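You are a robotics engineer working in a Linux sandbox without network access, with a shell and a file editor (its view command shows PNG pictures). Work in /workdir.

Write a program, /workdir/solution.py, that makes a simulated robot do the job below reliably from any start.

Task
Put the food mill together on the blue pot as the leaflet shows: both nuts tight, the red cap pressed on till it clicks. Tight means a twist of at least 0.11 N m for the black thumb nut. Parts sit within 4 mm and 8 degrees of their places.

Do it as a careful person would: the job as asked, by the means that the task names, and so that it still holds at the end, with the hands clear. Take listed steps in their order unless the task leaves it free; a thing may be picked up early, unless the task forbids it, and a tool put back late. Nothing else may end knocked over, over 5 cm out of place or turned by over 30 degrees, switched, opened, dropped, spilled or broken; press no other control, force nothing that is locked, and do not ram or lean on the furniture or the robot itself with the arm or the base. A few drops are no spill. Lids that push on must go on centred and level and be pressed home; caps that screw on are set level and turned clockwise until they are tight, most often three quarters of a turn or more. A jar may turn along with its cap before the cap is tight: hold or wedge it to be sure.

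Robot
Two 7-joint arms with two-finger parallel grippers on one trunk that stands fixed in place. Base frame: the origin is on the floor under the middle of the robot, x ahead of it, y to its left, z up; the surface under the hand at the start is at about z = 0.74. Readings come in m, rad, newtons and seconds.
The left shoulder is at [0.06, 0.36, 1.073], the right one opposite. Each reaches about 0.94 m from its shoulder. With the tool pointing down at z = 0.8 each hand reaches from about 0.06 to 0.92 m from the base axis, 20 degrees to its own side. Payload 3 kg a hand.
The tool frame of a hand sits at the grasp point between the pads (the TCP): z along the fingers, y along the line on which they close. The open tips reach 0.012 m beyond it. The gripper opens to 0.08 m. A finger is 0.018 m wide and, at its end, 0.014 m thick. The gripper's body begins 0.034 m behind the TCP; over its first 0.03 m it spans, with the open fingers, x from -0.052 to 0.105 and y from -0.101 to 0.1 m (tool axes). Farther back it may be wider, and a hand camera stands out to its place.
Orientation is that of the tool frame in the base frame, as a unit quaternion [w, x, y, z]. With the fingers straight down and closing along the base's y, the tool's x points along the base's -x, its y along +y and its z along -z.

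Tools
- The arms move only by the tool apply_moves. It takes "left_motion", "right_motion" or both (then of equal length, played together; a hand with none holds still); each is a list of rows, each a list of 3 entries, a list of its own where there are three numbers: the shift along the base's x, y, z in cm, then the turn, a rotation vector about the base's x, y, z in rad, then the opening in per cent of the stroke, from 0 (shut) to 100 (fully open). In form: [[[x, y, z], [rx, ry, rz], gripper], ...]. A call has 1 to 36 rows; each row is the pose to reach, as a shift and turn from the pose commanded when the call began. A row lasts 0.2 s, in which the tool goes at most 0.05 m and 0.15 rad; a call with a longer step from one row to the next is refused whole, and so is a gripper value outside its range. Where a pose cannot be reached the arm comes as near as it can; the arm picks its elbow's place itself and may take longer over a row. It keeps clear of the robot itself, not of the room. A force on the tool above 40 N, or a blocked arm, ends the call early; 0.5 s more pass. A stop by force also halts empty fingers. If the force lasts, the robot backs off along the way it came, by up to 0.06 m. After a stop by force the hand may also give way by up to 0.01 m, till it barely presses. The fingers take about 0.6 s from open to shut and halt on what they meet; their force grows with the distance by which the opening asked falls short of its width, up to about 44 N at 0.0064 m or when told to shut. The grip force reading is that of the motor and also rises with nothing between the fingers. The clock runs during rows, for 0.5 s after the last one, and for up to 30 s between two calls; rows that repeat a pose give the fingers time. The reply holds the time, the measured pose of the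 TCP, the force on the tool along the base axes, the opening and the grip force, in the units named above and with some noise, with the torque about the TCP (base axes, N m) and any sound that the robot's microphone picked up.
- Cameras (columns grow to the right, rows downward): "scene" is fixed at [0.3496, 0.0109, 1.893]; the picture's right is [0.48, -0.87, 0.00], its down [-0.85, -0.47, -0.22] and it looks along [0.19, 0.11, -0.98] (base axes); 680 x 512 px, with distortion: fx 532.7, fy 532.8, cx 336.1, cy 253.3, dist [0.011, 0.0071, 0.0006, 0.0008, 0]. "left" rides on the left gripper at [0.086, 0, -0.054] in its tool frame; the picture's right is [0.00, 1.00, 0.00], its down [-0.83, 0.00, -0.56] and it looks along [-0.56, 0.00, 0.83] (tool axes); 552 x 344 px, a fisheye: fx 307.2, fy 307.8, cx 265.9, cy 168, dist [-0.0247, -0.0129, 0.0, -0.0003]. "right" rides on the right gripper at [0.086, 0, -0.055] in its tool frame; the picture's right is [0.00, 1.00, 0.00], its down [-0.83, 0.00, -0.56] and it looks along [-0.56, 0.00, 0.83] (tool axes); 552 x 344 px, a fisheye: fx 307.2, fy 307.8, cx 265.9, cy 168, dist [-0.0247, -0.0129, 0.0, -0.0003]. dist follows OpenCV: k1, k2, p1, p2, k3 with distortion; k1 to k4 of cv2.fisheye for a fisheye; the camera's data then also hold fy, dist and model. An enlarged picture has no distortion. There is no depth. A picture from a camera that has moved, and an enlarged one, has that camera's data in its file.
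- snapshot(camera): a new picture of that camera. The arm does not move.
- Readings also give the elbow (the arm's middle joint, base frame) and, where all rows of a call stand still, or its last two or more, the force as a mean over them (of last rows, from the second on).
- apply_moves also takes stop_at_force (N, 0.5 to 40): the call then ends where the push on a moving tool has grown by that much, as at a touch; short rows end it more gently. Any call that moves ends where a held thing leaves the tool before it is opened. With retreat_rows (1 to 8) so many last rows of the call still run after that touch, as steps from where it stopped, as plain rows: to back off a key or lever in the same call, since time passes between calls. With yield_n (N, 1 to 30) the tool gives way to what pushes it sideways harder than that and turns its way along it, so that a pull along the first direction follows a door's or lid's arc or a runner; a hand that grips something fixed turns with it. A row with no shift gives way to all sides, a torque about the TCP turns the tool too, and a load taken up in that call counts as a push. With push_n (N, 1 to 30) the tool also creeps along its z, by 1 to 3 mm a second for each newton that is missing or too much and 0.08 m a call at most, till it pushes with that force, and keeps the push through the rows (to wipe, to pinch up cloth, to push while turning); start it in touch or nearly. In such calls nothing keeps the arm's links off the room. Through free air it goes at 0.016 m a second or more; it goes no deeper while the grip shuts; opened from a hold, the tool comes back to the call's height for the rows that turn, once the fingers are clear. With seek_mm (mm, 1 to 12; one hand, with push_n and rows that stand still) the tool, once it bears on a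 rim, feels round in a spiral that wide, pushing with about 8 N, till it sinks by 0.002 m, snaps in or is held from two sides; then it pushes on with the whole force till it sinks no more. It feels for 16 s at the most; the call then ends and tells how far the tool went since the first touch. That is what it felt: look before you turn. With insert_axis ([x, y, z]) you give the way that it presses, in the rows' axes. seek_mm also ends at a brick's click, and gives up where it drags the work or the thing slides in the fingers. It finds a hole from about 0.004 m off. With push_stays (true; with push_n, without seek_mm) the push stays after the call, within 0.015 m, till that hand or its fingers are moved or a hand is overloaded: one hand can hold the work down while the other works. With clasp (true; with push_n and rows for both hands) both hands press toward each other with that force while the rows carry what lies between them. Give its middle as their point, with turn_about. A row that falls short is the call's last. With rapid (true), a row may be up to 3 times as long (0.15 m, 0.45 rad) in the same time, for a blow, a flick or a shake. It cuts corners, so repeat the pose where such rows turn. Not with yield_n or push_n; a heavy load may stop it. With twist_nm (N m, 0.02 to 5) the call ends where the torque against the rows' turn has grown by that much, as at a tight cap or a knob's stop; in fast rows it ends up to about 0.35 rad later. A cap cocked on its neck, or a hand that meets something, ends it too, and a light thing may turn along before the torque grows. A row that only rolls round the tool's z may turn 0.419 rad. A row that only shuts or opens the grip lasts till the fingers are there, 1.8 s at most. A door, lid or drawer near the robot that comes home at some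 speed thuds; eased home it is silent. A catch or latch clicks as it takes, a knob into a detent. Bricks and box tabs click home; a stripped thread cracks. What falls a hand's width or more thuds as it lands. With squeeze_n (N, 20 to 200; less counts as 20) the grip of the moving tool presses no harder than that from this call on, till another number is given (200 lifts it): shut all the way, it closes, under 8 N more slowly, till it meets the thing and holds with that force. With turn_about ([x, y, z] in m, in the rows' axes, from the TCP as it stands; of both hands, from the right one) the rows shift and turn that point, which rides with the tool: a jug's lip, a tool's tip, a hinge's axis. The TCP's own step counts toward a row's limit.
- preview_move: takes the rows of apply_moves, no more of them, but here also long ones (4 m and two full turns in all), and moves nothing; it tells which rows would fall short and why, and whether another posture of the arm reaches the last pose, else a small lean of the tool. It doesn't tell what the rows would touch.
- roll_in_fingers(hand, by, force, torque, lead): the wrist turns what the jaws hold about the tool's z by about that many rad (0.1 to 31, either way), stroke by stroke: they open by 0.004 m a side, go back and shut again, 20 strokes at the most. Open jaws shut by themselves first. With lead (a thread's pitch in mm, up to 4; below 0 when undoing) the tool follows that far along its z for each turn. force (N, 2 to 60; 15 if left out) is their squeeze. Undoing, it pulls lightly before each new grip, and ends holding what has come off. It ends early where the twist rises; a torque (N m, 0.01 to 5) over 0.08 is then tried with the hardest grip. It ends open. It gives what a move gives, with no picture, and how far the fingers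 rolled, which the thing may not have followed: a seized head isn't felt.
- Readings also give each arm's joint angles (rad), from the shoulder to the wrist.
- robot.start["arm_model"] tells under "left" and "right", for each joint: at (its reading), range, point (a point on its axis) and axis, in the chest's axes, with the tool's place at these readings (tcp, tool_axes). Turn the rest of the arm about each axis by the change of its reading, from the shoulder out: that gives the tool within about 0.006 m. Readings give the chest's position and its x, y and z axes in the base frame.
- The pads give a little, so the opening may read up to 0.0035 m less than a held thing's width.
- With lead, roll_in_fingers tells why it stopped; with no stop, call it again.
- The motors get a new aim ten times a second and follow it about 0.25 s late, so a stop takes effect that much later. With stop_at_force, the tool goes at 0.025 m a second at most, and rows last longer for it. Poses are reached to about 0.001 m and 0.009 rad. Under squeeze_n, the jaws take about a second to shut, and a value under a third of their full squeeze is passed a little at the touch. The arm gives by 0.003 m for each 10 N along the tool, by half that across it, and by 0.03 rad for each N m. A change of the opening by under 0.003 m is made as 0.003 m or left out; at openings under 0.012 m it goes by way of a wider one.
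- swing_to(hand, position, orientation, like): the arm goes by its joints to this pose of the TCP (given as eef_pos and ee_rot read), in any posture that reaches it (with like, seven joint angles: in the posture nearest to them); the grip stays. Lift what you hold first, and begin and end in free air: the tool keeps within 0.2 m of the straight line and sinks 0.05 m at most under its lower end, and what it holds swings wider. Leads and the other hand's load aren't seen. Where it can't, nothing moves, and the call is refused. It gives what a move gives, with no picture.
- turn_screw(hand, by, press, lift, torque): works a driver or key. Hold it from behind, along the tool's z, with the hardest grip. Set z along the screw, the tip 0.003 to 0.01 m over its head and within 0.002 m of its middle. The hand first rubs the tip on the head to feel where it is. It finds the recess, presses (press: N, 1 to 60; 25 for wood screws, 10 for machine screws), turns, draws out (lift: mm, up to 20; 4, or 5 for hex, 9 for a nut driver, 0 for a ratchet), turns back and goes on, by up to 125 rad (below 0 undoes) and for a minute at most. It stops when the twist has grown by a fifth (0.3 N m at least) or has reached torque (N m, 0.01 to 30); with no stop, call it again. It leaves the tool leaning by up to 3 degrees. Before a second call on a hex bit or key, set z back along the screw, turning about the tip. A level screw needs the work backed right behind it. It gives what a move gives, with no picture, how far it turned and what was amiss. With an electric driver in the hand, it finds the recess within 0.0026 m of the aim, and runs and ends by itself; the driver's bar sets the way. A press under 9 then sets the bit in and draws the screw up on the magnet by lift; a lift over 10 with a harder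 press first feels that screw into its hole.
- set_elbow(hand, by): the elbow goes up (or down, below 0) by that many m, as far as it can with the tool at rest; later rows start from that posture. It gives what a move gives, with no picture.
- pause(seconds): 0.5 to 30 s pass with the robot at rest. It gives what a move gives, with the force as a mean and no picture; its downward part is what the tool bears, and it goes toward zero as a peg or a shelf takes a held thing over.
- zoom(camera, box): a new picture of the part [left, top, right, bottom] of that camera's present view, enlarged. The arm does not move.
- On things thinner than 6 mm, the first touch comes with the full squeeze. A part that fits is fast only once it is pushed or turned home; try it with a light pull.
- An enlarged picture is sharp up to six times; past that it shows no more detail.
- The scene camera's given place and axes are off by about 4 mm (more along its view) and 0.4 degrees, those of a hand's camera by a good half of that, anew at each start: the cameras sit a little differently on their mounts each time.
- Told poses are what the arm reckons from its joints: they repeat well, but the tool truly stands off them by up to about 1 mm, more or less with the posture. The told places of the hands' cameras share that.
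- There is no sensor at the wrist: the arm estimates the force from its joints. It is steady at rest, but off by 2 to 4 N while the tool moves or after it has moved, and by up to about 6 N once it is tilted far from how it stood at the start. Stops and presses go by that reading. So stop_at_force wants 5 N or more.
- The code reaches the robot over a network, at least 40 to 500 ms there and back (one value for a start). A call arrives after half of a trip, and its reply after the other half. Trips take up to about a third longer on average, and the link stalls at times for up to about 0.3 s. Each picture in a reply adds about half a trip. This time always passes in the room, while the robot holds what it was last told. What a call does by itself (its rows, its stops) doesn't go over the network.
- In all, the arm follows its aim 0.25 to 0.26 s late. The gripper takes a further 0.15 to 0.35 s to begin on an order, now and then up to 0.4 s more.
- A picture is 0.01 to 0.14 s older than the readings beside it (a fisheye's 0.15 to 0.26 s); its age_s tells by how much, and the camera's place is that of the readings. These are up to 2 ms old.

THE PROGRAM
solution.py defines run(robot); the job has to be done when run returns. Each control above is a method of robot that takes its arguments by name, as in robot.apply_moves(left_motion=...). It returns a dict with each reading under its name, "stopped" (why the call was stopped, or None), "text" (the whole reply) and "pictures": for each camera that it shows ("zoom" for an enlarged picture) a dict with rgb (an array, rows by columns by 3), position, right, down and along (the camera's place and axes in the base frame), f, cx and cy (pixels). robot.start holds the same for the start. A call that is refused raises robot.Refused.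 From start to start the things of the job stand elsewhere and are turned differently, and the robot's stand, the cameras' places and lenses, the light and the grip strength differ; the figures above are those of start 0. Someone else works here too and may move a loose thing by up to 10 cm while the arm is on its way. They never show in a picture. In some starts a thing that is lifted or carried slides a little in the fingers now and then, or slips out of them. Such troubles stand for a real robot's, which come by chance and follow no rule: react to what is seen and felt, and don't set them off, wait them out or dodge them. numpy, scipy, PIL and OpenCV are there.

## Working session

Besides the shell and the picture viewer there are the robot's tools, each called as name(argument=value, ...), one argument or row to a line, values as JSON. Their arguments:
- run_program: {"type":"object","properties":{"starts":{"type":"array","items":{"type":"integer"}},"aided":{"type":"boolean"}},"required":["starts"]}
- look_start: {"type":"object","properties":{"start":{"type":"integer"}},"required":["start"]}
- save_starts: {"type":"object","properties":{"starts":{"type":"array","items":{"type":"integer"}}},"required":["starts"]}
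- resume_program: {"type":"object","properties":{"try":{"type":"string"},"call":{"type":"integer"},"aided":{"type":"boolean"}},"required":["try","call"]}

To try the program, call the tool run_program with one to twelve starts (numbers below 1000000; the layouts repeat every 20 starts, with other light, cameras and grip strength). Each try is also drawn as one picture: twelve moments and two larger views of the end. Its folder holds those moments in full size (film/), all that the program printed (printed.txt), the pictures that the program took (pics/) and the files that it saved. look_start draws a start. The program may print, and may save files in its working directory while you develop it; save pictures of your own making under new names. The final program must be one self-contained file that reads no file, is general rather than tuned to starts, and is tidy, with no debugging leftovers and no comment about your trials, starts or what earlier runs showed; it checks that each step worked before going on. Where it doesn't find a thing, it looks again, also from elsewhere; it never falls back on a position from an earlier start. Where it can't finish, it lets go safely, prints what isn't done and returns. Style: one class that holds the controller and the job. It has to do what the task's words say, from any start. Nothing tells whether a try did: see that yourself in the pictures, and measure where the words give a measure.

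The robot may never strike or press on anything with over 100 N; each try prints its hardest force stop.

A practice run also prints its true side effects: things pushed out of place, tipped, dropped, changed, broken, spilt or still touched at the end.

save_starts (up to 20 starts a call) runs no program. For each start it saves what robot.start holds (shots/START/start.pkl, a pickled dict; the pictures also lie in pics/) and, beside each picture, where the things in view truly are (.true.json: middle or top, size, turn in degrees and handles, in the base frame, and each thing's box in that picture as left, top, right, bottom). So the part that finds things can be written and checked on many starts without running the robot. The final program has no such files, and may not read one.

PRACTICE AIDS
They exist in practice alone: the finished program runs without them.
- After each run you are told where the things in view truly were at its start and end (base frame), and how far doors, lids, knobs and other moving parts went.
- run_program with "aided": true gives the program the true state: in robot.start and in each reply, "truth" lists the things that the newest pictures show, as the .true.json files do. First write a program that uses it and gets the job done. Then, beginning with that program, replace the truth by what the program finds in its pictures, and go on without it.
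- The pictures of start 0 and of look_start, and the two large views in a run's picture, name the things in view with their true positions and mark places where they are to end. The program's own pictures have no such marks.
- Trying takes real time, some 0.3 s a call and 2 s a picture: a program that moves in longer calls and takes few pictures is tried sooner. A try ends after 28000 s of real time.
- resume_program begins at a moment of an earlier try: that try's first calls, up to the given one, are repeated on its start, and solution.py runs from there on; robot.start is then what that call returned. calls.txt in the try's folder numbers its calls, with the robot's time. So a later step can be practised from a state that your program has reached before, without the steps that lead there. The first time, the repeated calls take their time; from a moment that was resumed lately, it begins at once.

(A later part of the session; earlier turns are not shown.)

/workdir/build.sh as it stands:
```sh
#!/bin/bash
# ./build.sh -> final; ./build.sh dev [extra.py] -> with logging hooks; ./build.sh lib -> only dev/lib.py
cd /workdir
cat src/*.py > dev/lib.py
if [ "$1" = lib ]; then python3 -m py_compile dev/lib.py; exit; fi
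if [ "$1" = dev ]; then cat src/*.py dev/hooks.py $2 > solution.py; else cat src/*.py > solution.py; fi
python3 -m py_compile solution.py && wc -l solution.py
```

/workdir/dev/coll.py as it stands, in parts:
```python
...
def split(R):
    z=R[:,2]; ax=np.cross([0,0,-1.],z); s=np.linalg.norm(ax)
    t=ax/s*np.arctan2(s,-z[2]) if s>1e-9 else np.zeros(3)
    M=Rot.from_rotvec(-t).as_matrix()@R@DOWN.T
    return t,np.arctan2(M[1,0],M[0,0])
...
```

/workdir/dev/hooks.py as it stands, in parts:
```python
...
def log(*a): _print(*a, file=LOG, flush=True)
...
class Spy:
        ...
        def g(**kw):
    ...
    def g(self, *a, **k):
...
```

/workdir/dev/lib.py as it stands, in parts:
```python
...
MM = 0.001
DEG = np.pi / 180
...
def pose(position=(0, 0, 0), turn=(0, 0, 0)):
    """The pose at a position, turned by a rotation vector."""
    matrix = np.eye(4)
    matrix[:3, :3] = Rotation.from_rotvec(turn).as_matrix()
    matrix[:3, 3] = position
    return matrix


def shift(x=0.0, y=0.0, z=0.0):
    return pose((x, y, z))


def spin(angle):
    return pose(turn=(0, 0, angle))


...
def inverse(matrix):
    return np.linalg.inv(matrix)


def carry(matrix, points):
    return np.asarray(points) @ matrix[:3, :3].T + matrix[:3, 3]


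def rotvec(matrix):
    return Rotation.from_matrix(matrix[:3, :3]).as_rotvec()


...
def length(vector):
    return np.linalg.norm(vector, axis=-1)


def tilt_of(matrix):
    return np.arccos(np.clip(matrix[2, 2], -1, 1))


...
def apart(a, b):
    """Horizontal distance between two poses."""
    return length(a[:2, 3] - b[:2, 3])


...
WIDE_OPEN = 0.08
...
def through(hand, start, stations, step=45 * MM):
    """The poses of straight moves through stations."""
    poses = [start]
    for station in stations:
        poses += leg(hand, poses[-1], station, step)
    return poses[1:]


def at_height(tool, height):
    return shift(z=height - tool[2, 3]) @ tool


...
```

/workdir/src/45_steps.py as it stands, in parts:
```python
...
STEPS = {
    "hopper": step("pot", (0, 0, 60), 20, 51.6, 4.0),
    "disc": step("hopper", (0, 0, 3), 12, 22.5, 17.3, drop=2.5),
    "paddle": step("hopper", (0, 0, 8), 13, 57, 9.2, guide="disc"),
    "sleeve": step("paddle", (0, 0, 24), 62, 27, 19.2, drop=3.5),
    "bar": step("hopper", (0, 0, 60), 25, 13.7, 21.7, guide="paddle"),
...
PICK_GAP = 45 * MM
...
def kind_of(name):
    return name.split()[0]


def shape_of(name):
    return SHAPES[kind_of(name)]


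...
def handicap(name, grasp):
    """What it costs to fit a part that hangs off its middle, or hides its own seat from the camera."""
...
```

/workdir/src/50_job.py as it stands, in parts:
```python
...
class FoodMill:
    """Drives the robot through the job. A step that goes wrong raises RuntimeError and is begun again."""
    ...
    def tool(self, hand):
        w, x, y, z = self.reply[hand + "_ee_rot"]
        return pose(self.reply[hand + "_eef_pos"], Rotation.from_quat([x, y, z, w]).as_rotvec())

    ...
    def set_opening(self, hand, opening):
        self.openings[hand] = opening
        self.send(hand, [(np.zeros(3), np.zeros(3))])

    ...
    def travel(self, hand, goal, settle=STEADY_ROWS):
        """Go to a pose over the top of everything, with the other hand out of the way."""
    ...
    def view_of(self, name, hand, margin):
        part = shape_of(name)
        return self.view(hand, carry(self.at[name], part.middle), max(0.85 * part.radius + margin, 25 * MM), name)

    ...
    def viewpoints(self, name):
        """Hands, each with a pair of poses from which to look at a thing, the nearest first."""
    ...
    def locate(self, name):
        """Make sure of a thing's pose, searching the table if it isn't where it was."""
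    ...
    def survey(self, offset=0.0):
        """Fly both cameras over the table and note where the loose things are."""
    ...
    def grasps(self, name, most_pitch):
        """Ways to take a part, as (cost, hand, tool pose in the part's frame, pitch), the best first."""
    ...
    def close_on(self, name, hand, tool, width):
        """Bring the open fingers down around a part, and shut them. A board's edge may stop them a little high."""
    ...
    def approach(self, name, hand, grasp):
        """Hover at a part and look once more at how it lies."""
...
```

```bash
cd /workdir && cat > dev/droptest.py <<'EOF'
import random
def drop(m, spy, name, rnd):
    """pick a part, carry it toward the pot and open the fingers on the way"""
    cost, hand, grasp, angle = [g for g in m.grasps(name, 25 * DEG) if np.isfinite(handicap(name, g[2]))][0] if name != 'crank' else m.grasps(name, 25 * DEG)[0]
    m.approach(name, hand, grasp); m.close_on(name, hand, m.at[name] @ grasp, STEPS[name].width)
    at = m.at.pop(name); start = m.tool(hand); rel = inverse(start) @ at
    lifted = shift(z=.015) @ start; hover = lifted @ shift(z=-PICK_GAP); top = at_height(hover, start[2, 3] + 0.16)
    goal = pose(np.r_[m.at['pot'][:2, 3], top[2, 3]], rotvec(top))
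    poses = through(hand, start, [lifted, hover], 10 * MM) + through(hand, hover, [top, goal])
    poses = [p for p in poses if apart(p, goal) > 0.16] 
    k = rnd.randrange(3, max(4, len(poses) - 1)); poses = poses[:k + 3]
    rows = [[((p - start)[:3, 3] * 100).tolist(), rotvec(p @ inverse(start)).tolist(), 0 if i < k - 1 else 60] for i, p in enumerate(poses)]
    m.reply = spy.apply_moves(**{hand + '_motion': rows}); m.openings[hand] = WIDE_OPEN; m.set_opening(hand, WIDE_OPEN); m.reply = spy.pause(seconds=2)
    m.at[name] = at; spy.snapshot(camera=hand)
    tr = [t for t in spy.truth if t['name'].split()[-1] == kind_of(name)]
    t = min(tr, key=lambda t: length(np.array(t['centre'][:2]) - m.tool(hand)[:2, 3])) if tr else None
    log('DROP', name, 'height', round((m.tool(hand) - start)[2, 3] * 1000), 'from', m.tool(hand)[:2, 3] * 1000, t and (t['centre'], 'tilt', t['tilt'], 'yaw', t['yaw']))
    return t
def dev_main(spy):
    m = FoodMill(spy); m.survey(); m.locate('pot'); m.seated.append('pot'); rnd = random.Random(int(m.at['pot'][0, 3] * 1e6))
    for name in ('crank', 'paddle', 'disc', 'cap', 'hopper'):
        for k in range(2):
            try:
                m.locate(name); log('FOUND', name, m.at[name][:3, 3] * 1000, round(tilt_of(m.at[name]) / DEG))
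                if tilt_of(m.at[name]) > 35 * DEG: break
                t = drop(m, spy, name, rnd)
                if t: m.at[name] = shift(*(np.array(t['centre']) - carry(m.at[name], shape_of(name).middle))[:2]) @ spin(0) @ m.at[name]
                if t and t['tilt'] > 35 and name in ('crank', 'paddle', 'disc', 'hopper'):
                    D = []
                    for hand, pair in m.viewpoints(name)[:1]:
                        for s in pair:
                            m.travel(hand, s); v = m.view_of(name, hand, 22 * MM); D.append(dict(jpg=cv2.imencode('.jpg', v.rgb, [1, 95])[1], camera=v.camera, f=v.f, centre=v.centre, blockers=v.blockers))
                    pickle.dump(dict(kind=name, views=D, truth=[t]), open(f'fallen_{name}.pkl', 'wb')); break
            except (RuntimeError, IndexError) as e: log('FAIL', name, repr(e)); break
EOF
./build.sh dev dev/droptest.py
```

```text
1594 solution.py
```

run_program(
  starts=[40,41,42,43,44,45,47,50],
  aided=true,
)

```text
start 40: the program ran to its end; ended at 124 s after 77 calls; force stops 0; side effects: fm paddle is still touched; picture: runs/029_start40/film.png
truly, at the start (base frame, m): blue enamel pot middle [0.603, 0.143, 0.78], turned 178.0 degrees; mill hopper middle [0.636, 0.441, 0.788], turned 72.0 degrees; sieve disc middle [0.608, -0.3, 0.754], turned -3.0 degrees; mill paddle middle [0.61, 0.015, 0.786], turned -84.0 degrees; spacer sleeve middle [0.449, 0.217, 0.754], turned 34.0 degrees; cross bar middle [0.396, 0.274, 0.744], turned -88.0 degrees; mill crank middle [0.564, -0.165, 0.771], turned 103.0 degrees; black thumb nut middle [0.601, -0.408, 0.748], turned -14.0 degrees; black thumb nut middle [0.499, -0.093, 0.756], turned 73.0 degrees; red spindle cap middle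 [0.458, -0.013, 0.757], turned -59.0 degrees; paddle board middle [0.59, -0.142, 0.752], turned -89.0 degrees; hopper board middle [0.591, 0.406, 0.744], turned -89.0 degrees
truly, at the end (base frame, m): blue enamel pot middle [0.603, 0.143, 0.78], turned 178.0 degrees; mill hopper middle [0.636, 0.441, 0.788], turned 72.0 degrees; sieve disc middle [0.608, -0.3, 0.754], turned -3.0 degrees; mill paddle middle [0.61, 0.015, 0.786], turned -85.0 degrees; spacer sleeve middle [0.449, 0.217, 0.754], turned 34.0 degrees; cross bar middle [0.396, 0.274, 0.744], turned -88.0 degrees; mill crank middle [0.563, -0.17, 0.771], turned 107.0 degrees; black thumb nut middle [0.601, -0.408, 0.748], turned -14.0 degrees; black thumb nut middle [0.499, -0.093, 0.756], turned 73.0 degrees; red spindle cap middle [0.458, -0.013, 0.757], turned -59.0 degrees; paddle board middle [0.59, -0.142, 0.752], turned -89.0 degrees; food mill leaflet middle [0.961, 0.135, 0.873], turned -97.0 degrees; hopper board middle [0.591, 0.406, 0.744], turned -89.0 degrees
Traceback (most recent call last):
  File "solution.py", line 1552, in run
    dev_main(spy)
    ~~~~~~~~^^^^^
  File "solution.py", line 1586, in dev_main
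    t = drop(m, spy, name, rnd)
  File "solution.py", line 1573, in drop
    m.reply = spy.apply_moves(**{hand + '_motion': rows}); m.openings[hand] = WIDE_OPEN; m.set_opening(hand, WIDE_OPEN); m.reply = spy.pause(seconds=2)
              ~~~~~~~~~~~~~~~^^^^^^^^^^^^^^^^^^^^^^^^^^^^
  File "solution.py", line 1500, in g
    r = f(**kw); s.n += 1; s.t = r.get('t', s.t)
Refused: the rows must be a list of 1 to 36 entries

end t=123.9 calls=76 cpu=17 real=114

start 41: the program ran to its end; ended at 297 s after 163 calls; force stops 0; side effects: none; picture: runs/029_start41/film.png
truly, at the start (base frame, m): blue enamel pot middle [0.645, 0.172, 0.78], turned -67.0 degrees; mill hopper middle [0.656, 0.572, 0.788], turned -85.0 degrees; sieve disc middle [0.826, -0.161, 0.757], turned 3.0 degrees; mill paddle middle [0.719, -0.028, 0.791], turned -177.0 degrees; spacer sleeve middle [0.503, 0.295, 0.754], turned 95.0 degrees; cross bar middle [0.485, 0.471, 0.752], turned -74.0 degrees; mill crank middle [0.647, -0.136, 0.771], turned 23.0 degrees; black thumb nut middle [0.529, -0.18, 0.756], turned -57.0 degrees; black thumb nut middle [0.569, -0.136, 0.756], turned -87.0 degrees; red spindle cap middle [0.744, -0.221, 0.757], turned 110.0 degrees; food mill leaflet middle [0.93, 0.269, 0.873], turned -98.0 degrees; paddle board middle [0.671, -0.116, 0.752], turned -88.0 degrees; hopper board middle [0.611, 0.568, 0.744], turned -85.0 degrees
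truly, at the end (base frame, m): blue enamel pot middle [0.645, 0.172, 0.78], turned -67.0 degrees; mill hopper middle [0.629, 0.58, 0.788], turned -87.0 degrees; sieve disc middle [0.81, -0.171, 0.757], turned -3.0 degrees; mill paddle middle [0.728, -0.023, 0.79], turned -177.0 degrees; spacer sleeve middle [0.503, 0.295, 0.754], turned 95.0 degrees; cross bar middle [0.485, 0.471, 0.752], turned -74.0 degrees; mill crank middle [0.652, -0.133, 0.771], turned 23.0 degrees; black thumb nut middle [0.529, -0.18, 0.756], turned -57.0 degrees; black thumb nut middle [0.569, -0.136, 0.756], turned -87.0 degrees; red spindle cap middle [0.738, -0.082, 0.758], turned 81.0 degrees; hopper board middle [0.611, 0.568, 0.744], turned -85.0 degrees
end t=296.2 calls=163 cpu=35 real=237

start 42: the program ran to its end; ended at 300 s after 172 calls; force stops 0; side effects: fm hopper was dropped, not set down; fm disc was dropped, not set down; picture: runs/029_start42/film.png
truly, at the start (base frame, m): blue enamel pot middle [0.562, 0.066, 0.78], turned 9.0 degrees; mill hopper middle [0.603, 0.318, 0.788], turned 90.0 degrees; sieve disc middle [0.668, -0.31, 0.757], turned 165.0 degrees; mill paddle middle [0.723, -0.007, 0.783], turned 81.0 degrees; spacer sleeve middle [0.432, 0.026, 0.754], turned 110.0 degrees; cross bar middle [0.445, 0.426, 0.752], turned 87.0 degrees; mill crank middle [0.543, -0.213, 0.771], turned -143.0 degrees; black thumb nut middle [0.537, -0.407, 0.748], turned -134.0 degrees; black thumb nut middle [0.436, -0.413, 0.748], turned 23.0 degrees; red spindle cap middle [0.511, -0.319, 0.757], turned -103.0 degrees; paddle board middle [0.58, -0.225, 0.752], turned -90.0 degrees; hopper board middle [0.568, 0.37, 0.744], turned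 -98.0 degrees
truly, at the end (base frame, m): blue enamel pot middle [0.562, 0.066, 0.78], turned 9.0 degrees; mill hopper middle [0.649, 0.328, 0.788], turned 85.0 degrees; sieve disc middle [0.645, -0.226, 0.757], turned 166.0 degrees; mill paddle middle [0.718, -0.028, 0.782], turned 67.0 degrees; spacer sleeve middle [0.432, 0.026, 0.754], turned 110.0 degrees; cross bar middle [0.445, 0.426, 0.752], turned 87.0 degrees; mill crank middle [0.549, -0.211, 0.771], turned -142.0 degrees; black thumb nut middle [0.537, -0.407, 0.748], turned -134.0 degrees; black thumb nut middle [0.436, -0.413, 0.748], turned 23.0 degrees; red spindle cap middle [0.457, -0.353, 0.757], turned 30.0 degrees; hopper board middle [0.568, 0.37, 0.744], turned -98.0 degrees; food mill leaflet middle [0.943, 0.076, 0.873], turned -106.0 degrees
end t=299.8 calls=172 cpu=35 real=242

start 43: the program ran to its end; ended at 283 s after 155 calls; force stops 0; side effects: fm disc was dropped, not set down; fm hopper was dropped, not set down; picture: runs/029_start43/film.png
truly, at the start (base frame, m): blue enamel pot middle [0.595, 0.044, 0.78], turned 170.0 degrees; mill hopper middle [0.571, 0.424, 0.788], turned 68.0 degrees; sieve disc middle [0.684, -0.339, 0.756], turned 116.0 degrees; mill paddle middle [0.465, -0.125, 0.791], turned 115.0 degrees; spacer sleeve middle [0.795, -0.176, 0.754], turned -50.0 degrees; cross bar middle [0.4, 0.299, 0.752], turned -81.0 degrees; mill crank middle [0.506, -0.241, 0.771], turned 153.0 degrees; black thumb nut middle [0.566, -0.312, 0.756], turned -35.0 degrees; black thumb nut middle [0.391, 0.036, 0.748], turned -154.0 degrees; red spindle cap middle [0.502, -0.317, 0.757], turned -102.0 degrees; hopper board middle [0.521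, 0.381, 0.744], turned -85.0 degrees; food mill leaflet middle [0.892, 0.102, 0.873], turned -81.0 degrees; paddle board middle [0.53, -0.225, 0.752], turned -90.0 degrees
truly, at the end (base frame, m): blue enamel pot middle [0.595, 0.044, 0.78], turned 170.0 degrees; mill hopper middle [0.613, 0.218, 0.785], turned 136.0 degrees; sieve disc middle [0.691, -0.348, 0.756], turned 117.0 degrees; mill paddle middle [0.452, -0.122, 0.79], turned 115.0 degrees; spacer sleeve middle [0.795, -0.176, 0.754], turned -50.0 degrees; cross bar middle [0.4, 0.299, 0.752], turned -81.0 degrees; mill crank middle [0.427, -0.221, 0.771], turned 157.0 degrees; black thumb nut middle [0.566, -0.312, 0.756], turned -35.0 degrees; black thumb nut middle [0.391, 0.036, 0.748], turned -154.0 degrees; red spindle cap middle [0.51, -0.321, 0.757], turned -101.0 degrees; hopper board middle [0.521, 0.381, 0.744], turned -85.0 degrees; food mill leaflet middle [0.892, 0.102, 0.873], turned -81.0 degrees
end t=282.9 calls=155 cpu=34 real=231

start 44: the program ran to its end; ended at 278 s after 158 calls; force stops 0; side effects: none; picture: runs/029_start44/film.png
truly, at the start (base frame, m): blue enamel pot middle [0.614, 0.187, 0.78], turned 11.0 degrees; mill hopper middle [0.576, 0.504, 0.788], turned -79.0 degrees; sieve disc middle [0.61, -0.19, 0.757], turned -90.0 degrees; mill paddle middle [0.61, -0.06, 0.794], turned -90.0 degrees; spacer sleeve middle [0.671, -0.311, 0.754], turned 52.0 degrees; cross bar middle [0.419, 0.455, 0.752], turned -102.0 degrees; mill crank middle [0.505, -0.164, 0.771], turned -90.0 degrees; black thumb nut middle [0.385, 0.128, 0.748], turned 58.0 degrees; black thumb nut middle [0.459, -0.084, 0.756], turned 37.0 degrees; red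 spindle cap middle [0.412, -0.153, 0.757], turned -119.0 degrees; paddle board middle [0.53, -0.125, 0.752], turned -90.0 degrees; food mill leaflet middle [0.903, 0.201, 0.873], turned -85.0 degrees
truly, at the end (base frame, m): blue enamel pot middle [0.614, 0.187, 0.78], turned 11.0 degrees; mill hopper middle [0.567, 0.456, 0.788], turned -33.0 degrees; sieve disc middle [0.631, -0.168, 0.757], turned -86.0 degrees; mill paddle middle [0.61, -0.059, 0.794], turned -90.0 degrees; spacer sleeve middle [0.671, -0.311, 0.754], turned 52.0 degrees; cross bar middle [0.419, 0.455, 0.752], turned -102.0 degrees; mill crank middle [0.51, -0.142, 0.771], turned -84.0 degrees; black thumb nut middle [0.385, 0.128, 0.748], turned 58.0 degrees; black thumb nut middle [0.459, -0.084, 0.756], turned 37.0 degrees; red spindle cap middle [0.441, -0.098, 0.757], turned -119.0 degrees; hopper board middle [0.532, 0.495, 0.744], turned -79.0 degrees; food mill leaflet middle [0.903, 0.201, 0.873], turned -85.0 degrees
end t=277.8 calls=158 cpu=33 real=229

start 45: the program ran to its end; ended at 391 s after 178 calls; force stops 0; side effects: none; picture: runs/029_start45/film.png
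truly, at the start (base frame, m): blue enamel pot middle [0.674, 0.266, 0.78], turned -11.0 degrees; mill hopper middle [0.673, 0.522, 0.788], turned -95.0 degrees; sieve disc middle [0.743, -0.176, 0.757], turned -68.0 degrees; mill paddle middle [0.656, 0.082, 0.79], turned -133.0 degrees; spacer sleeve middle [0.532, 0.259, 0.754], turned 2.0 degrees; cross bar middle [0.546, 0.626, 0.752], turned -104.0 degrees; mill crank middle [0.635, -0.101, 0.771], turned 108.0 degrees; black thumb nut middle [0.458, 0.003, 0.748], turned 32.0 degrees; black thumb nut middle [0.548, 0.167, 0.748], turned -72.0 degrees; red spindle cap middle [0.788, 0.042, 0.757], turned -45.0 degrees; paddle board middle [0.661, -0.051, 0.752], turned -87.0 degrees; hopper board middle [0.628, 0.526, 0.744], turned -95.0 degrees
truly, at the end (base frame, m): blue enamel pot middle [0.674, 0.266, 0.78], turned -11.0 degrees; mill hopper middle [0.647, 0.498, 0.788], turned -89.0 degrees; sieve disc middle [0.741, -0.177, 0.757], turned -69.0 degrees; mill paddle middle [0.648, 0.072, 0.788], turned -130.0 degrees; spacer sleeve middle [0.532, 0.259, 0.754], turned 2.0 degrees; cross bar middle [0.546, 0.626, 0.752], turned -104.0 degrees; mill crank middle [0.641, -0.111, 0.771], turned 103.0 degrees; black thumb nut middle [0.458, 0.003, 0.748], turned 32.0 degrees; black thumb nut middle [0.548, 0.167, 0.748], turned -72.0 degrees; red spindle cap middle [0.785, 0.042, 0.757], turned -45.0 degrees; hopper board middle [0.628, 0.526, 0.744], turned -95.0 degrees; food mill leaflet middle [0.997, 0.276, 0.873], turned -88.0 degrees
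end t=390.0 calls=178 cpu=33 real=274

start 47: the program ran to its end; ended at 313 s after 164 calls; force stops 0; side effects: none; picture: runs/029_start47/film.png
truly, at the start (base frame, m): blue enamel pot middle [0.524, 0.164, 0.78], turned 64.0 degrees; mill hopper middle [0.525, 0.435, 0.788], turned 69.0 degrees; sieve disc middle [0.557, -0.228, 0.757], turned -144.0 degrees; mill paddle middle [0.351, -0.3, 0.782], turned 69.0 degrees; spacer sleeve middle [0.37, -0.194, 0.762], turned 149.0 degrees; cross bar middle [0.335, 0.246, 0.749], turned -85.0 degrees; mill crank middle [0.479, -0.117, 0.771], turned 155.0 degrees; black thumb nut middle [0.387, 0.098, 0.748], turned -86.0 degrees; black thumb nut middle [0.525, -0.007, 0.756], turned -62.0 degrees; red spindle cap middle [0.305, -0.083, 0.757], turned -132.0 degrees; paddle board middle [0.453, -0.128, 0.752], turned -87.0 degrees; food mill leaflet middle [0.856, 0.19, 0.873], turned -84.0 degrees; hopper board middle [0.468, 0.466, 0.744], turned -87.0 degrees
truly, at the end (base frame, m): blue enamel pot middle [0.524, 0.164, 0.78], turned 64.0 degrees; mill hopper middle [0.516, 0.421, 0.788], turned 74.0 degrees; sieve disc middle [0.557, -0.228, 0.757], turned -144.0 degrees; mill paddle middle [0.392, -0.299, 0.782], turned 75.0 degrees; spacer sleeve middle [0.37, -0.194, 0.762], turned 149.0 degrees; cross bar middle [0.335, 0.246, 0.749], turned -85.0 degrees; mill crank middle [0.512, -0.143, 0.771], turned 169.0 degrees; black thumb nut middle [0.387, 0.098, 0.748], turned -86.0 degrees; black thumb nut middle [0.525, -0.007, 0.756], turned -62.0 degrees; red spindle cap middle [0.343, -0.041, 0.757], turned -131.0 degrees; hopper board middle [0.468, 0.466, 0.744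], turned -87.0 degrees
end t=312.8 calls=164 cpu=36 real=245

start 50: the program ran to its end; ended at 147 s after 80 calls; force stops 0; side effects: fm paddle is still touched; picture: runs/029_start50/film.png
truly, at the start (base frame, m): blue enamel pot middle [0.602, 0.101, 0.78], turned -39.0 degrees; mill hopper middle [0.585, 0.418, 0.788], turned -94.0 degrees; sieve disc middle [0.6, -0.284, 0.757], turned 92.0 degrees; mill paddle middle [0.582, -0.062, 0.79], turned -93.0 degrees; spacer sleeve middle [0.459, 0.082, 0.754], turned 77.0 degrees; cross bar middle [0.419, 0.393, 0.752], turned 84.0 degrees; mill crank middle [0.505, -0.214, 0.771], turned -90.0 degrees; black thumb nut middle [0.434, 0.019, 0.748], turned 160.0 degrees; black thumb nut middle [0.406, 0.11, 0.748], turned 87.0 degrees; red spindle cap middle [0.463, -0.293, 0.757], turned 148.0 degrees; paddle board middle [0.53, -0.175, 0.752], turned -90.0 degrees; hopper board middle [0.54, 0.421, 0.744], turned -94.0 degrees
truly, at the end (base frame, m): blue enamel pot middle [0.602, 0.101, 0.78], turned -39.0 degrees; mill hopper middle [0.585, 0.418, 0.788], turned -94.0 degrees; sieve disc middle [0.6, -0.284, 0.757], turned 92.0 degrees; mill paddle middle [0.582, -0.062, 0.79], turned -93.0 degrees; spacer sleeve middle [0.459, 0.082, 0.754], turned 77.0 degrees; cross bar middle [0.419, 0.393, 0.752], turned 84.0 degrees; mill crank middle [0.506, -0.214, 0.771], turned -89.0 degrees; black thumb nut middle [0.434, 0.019, 0.748], turned 160.0 degrees; black thumb nut middle [0.406, 0.11, 0.748], turned 87.0 degrees; red spindle cap middle [0.463, -0.293, 0.757], turned 148.0 degrees; paddle board middle [0.53, -0.175, 0.752], turned -90.0 degrees; food mill leaflet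 middle [0.893, 0.119, 0.873], turned -98.0 degrees; hopper board middle [0.54, 0.421, 0.744], turned -94.0 degrees
Traceback (most recent call last):
  File "solution.py", line 1552, in run
    dev_main(spy)
    ~~~~~~~~^^^^^
  File "solution.py", line 1586, in dev_main
    t = drop(m, spy, name, rnd)
  File "solution.py", line 1573, in drop
    m.reply = spy.apply_moves(**{hand + '_motion': rows}); m.openings[hand] = WIDE_OPEN; m.set_opening(hand, WIDE_OPEN); m.reply = spy.pause(seconds=2)
              ~~~~~~~~~~~~~~~^^^^^^^^^^^^^^^^^^^^^^^^^^^^
  File "solution.py", line 1500, in g
    r = f(**kw); s.n += 1; s.t = r.get('t', s.t)
Refused: the rows must be a list of 1 to 36 entries

end t=146.8 calls=79 cpu=19 real=124
```

```bash
cd /workdir && grep -h -E 'DROP|FAIL' runs/029_start*/log.txt | sed -E 's/ +/ /g' | sort -s -k2,2 | cut -c1-150; ls runs/029*/fallen*
```

```text
DROP cap height 160 from [682.6 11.7] ([0.738, -0.082, 0.758], 'tilt', 87, 'yaw', 81.0)
DROP cap height 160 from [ 533.4 -146.8] ([0.456, -0.352, 0.757], 'tilt', 180, 'yaw', 30.0)
DROP cap height 50 from [ 457.5 -350.8] ([0.457, -0.353, 0.757], 'tilt', 180, 'yaw', 30.0)
DROP cap height 126 from [ 513.1 -322.7] ([0.51, -0.321, 0.757], 'tilt', 0, 'yaw', -102.0)
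DROP cap height 93 from [ 511.2 -321.8] ([0.51, -0.321, 0.757], 'tilt', 0, 'yaw', -101.0)
DROP cap height 160 from [502.1 -1.9] ([0.439, -0.108, 0.757], 'tilt', 0, 'yaw', -119.0)
DROP cap height 160 from [ 439.9 -101.4] ([0.441, -0.098, 0.757], 'tilt', 0, 'yaw', -119.0)
DROP cap height 50 from [777.4 41.4] ([0.787, 0.042, 0.757], 'tilt', 0, 'yaw', -45.0)
DROP cap height 50 from [775.8 42.3] ([0.785, 0.042, 0.757], 'tilt', 0, 'yaw', -45.0)
DROP cap height 160 from [360.3 -19.5] ([0.307, -0.082, 0.757], 'tilt', 0, 'yaw', -132.0)
DROP cap height 160 from [415.5 39.2] ([0.343, -0.041, 0.757], 'tilt', 0, 'yaw', -131.0)
DROP crank height 160 from [ 578.2 -109.5] ([0.563, -0.164, 0.771], 'tilt', 0, 'yaw', 103.0)
DROP crank height 160 from [ 569.9 -192. ] ([0.563, -0.17, 0.771], 'tilt', 0, 'yaw', 107.0)
DROP crank height 160 from [ 619.3 -147.7] ([0.647, -0.136, 0.771], 'tilt', 0, 'yaw', 23.0)
DROP crank height 159 from [629. -28.1] ([0.652, -0.133, 0.771], 'tilt', 0, 'yaw', 23.0)
DROP crank height 160 from [ 565. -152.3] ([0.547, -0.213, 0.771], 'tilt', 0, 'yaw', -139.0)
DROP crank height 51 from [ 569.4 -194.8] ([0.548, -0.213, 0.771], 'tilt', 0, 'yaw', -139.0)
FAIL crank RuntimeError('the crank is no longer where it was')
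DROP crank height 94 from [ 504.5 -135.2] ([0.513, -0.16, 0.771], 'tilt', 0, 'yaw', -83.0)
DROP crank height 60 from [ 509.5 -130.9] ([0.51, -0.142, 0.771], 'tilt', 0, 'yaw', -84.0)
DROP crank height 51 from [ 644.1 -129.3] ([0.641, -0.104, 0.771], 'tilt', 0, 'yaw', 101.0)
DROP crank height 160 from [ 646.2 -133. ] ([0.641, -0.111, 0.771], 'tilt', 0, 'yaw', 103.0)
DROP crank height 160 from [507.4 -88.2] ([0.512, -0.143, 0.771], 'tilt', 0, 'yaw', 169.0)
FAIL crank IndexError('list index out of range')
DROP crank height 160 from [ 505. -184.3] ([0.506, -0.214, 0.771], 'tilt', 0, 'yaw', -89.0)
DROP crank height 51 from [ 505. -184.1] ([0.506, -0.214, 0.771], 'tilt', 0, 'yaw', -89.0)
DROP disc height 160 from [778.4 -91. ] ([0.818, -0.165, 0.757], 'tilt', 0, 'yaw', -3.0)
DROP disc height 160 from [754.8 -56.7] ([0.81, -0.171, 0.757], 'tilt', 0, 'yaw', -3.0)
DROP disc height 160 from [ 621.2 -142.1] ([0.659, -0.274, 0.757], 'tilt', 0, 'yaw', 165.0)
DROP disc height 160 from [ 611.1 -103.8] ([0.645, -0.226, 0.757], 'tilt', 0, 'yaw', 166.0)
DROP disc height 160 from [ 665.5 -255.3] ([0.688, -0.343, 0.756], 'tilt', 8, 'yaw', 116.0)
DROP disc height 126 from [ 689.4 -347.3] ([0.691, -0.348, 0.756], 'tilt', 8, 'yaw', 117.0)
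FAIL disc RuntimeError('the disc is no longer where it was')
DROP disc height 54 from [ 744.3 -174.6] ([0.741, -0.175, 0.757], 'tilt', 0, 'yaw', -68.0)
DROP disc height 93 from [ 740.9 -172.8] ([0.741, -0.177, 0.757], 'tilt', 0, 'yaw', -69.0)
DROP disc height 51 from [ 556.9 -224.8] ([0.557, -0.228, 0.757], 'tilt', 0, 'yaw', -144.0)
DROP disc height 50 from [ 557.4 -225.3] ([0.557, -0.228, 0.757], 'tilt', 0, 'yaw', -144.0)
DROP hopper height 87 from [612.3 476.6] ([0.649, 0.557, 0.788], 'tilt', 0, 'yaw', -83.0)
DROP hopper height 160 from [586.8 639. ] ([0.629, 0.58, 0.788], 'tilt', 0, 'yaw', -87.0)
DROP hopper height 88 from [676.5 391.5] ([0.614, 0.329, 0.788], 'tilt', 0, 'yaw', 91.0)
DROP hopper height 160 from [630.4 254.1] ([0.649, 0.328, 0.788], 'tilt', 0, 'yaw', 85.0)
DROP hopper height 160 from [623.7 266.4] ([0.596, 0.355, 0.788], 'tilt', 0, 'yaw', 82.0)
DROP hopper height 160 from [624. 218.3] ([0.613, 0.218, 0.785], 'tilt', 5, 'yaw', 136.0)
DROP hopper height 159 from [549.4 339.9] ([0.542, 0.483, 0.788], 'tilt', 0, 'yaw', -54.0)
DROP hopper height 159 from [597.3 403.3] ([0.567, 0.456, 0.788], 'tilt', 0, 'yaw', -33.0)
DROP hopper height 52 from [613.2 437. ] ([0.662, 0.513, 0.788], 'tilt', 0, 'yaw', -93.0)
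DROP hopper height 87 from [605.9 423.9] ([0.647, 0.498, 0.788], 'tilt', 0, 'yaw', -89.0)
DROP hopper height 44 from [601.7 496.6] ([0.534, 0.439, 0.788], 'tilt', 0, 'yaw', 71.0)
DROP hopper height 160 from [455.5 370.9] ([0.516, 0.421, 0.788], 'tilt', 0, 'yaw', 74.0)
DROP paddle height 94 from [733.3 -21.8] ([0.728, -0.024, 0.79], 'tilt', 12, 'yaw', -177.0)
DROP paddle height 50 from [730.7 -20.6] ([0.728, -0.023, 0.79], 'tilt', 12, 'yaw', -177.0)
DROP paddle height 92 from [720.9 -5.6] ([0.71, -0.007, 0.782], 'tilt', 12, 'yaw', 76.0)
DROP paddle height 160 from [710.2 -2. ] ([0.718, -0.028, 0.782], 'tilt', 12, 'yaw', 67.0)
DROP paddle height 160 from [ 452.5 -123.4] ([0.453, -0.121, 0.79], 'tilt', 12, 'yaw', 115.0)
DROP paddle height 93 from [ 448.6 -125.3] ([0.452, -0.122, 0.79], 'tilt', 12, 'yaw', 115.0)
DROP paddle height 93 from [610.8 -58.2] ([0.61, -0.06, 0.794], 'tilt', 0, 'yaw', -90.0)
DROP paddle height 51 from [609.9 -57.8] ([0.61, -0.059, 0.794], 'tilt', 0, 'yaw', -90.0)
DROP paddle height 160 from [652.5 85.3] ([0.647, 0.07, 0.788], 'tilt', 20, 'yaw', -130.0)
DROP paddle height 127 from [646.8 70.3] ([0.648, 0.072, 0.788], 'tilt', 20, 'yaw', -130.0)
DROP paddle height 160 from [ 369.3 -257.5] ([0.364, -0.305, 0.782], 'tilt', 12, 'yaw', 70.0)
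DROP paddle height 160 from [ 395.5 -219.8] ([0.392, -0.299, 0.782], 'tilt', 12, 'yaw', 75.0)ls: cannot access 'runs/029*/fallen*': No such file or directory
```

```bash
cd /workdir && ls && cat build.sh && wc -l src/*.py && ls runs 2>/dev/null | tail
```

```text
__pycache__
build.sh
dev
log.txt
old
pics
runs
shots
solution.py
src
start0
summ.py
#!/bin/bash
# ./build.sh -> final; ./build.sh dev [extra.py] -> with logging hooks; ./build.sh lib -> only dev/lib.py
cd /workdir
cat src/*.py > dev/lib.py
if [ "$1" = lib ]; then python3 -m py_compile dev/lib.py; exit; fi
if [ "$1" = dev ]; then cat src/*.py dev/hooks.py $2 > solution.py; else cat src/*.py > solution.py; fi
python3 -m py_compile solution.py && wc -l solution.py
   84 src/10_geometry.py
  205 src/20_models.py
  190 src/30_vision.py
  116 src/35_survey.py
   76 src/40_arms.py
  103 src/45_steps.py
  707 src/50_job.py
 1481 total
027_start31
028_start31
029_start40
029_start41
029_start42
029_start43
029_start44
029_start45
029_start47
029_start50
```

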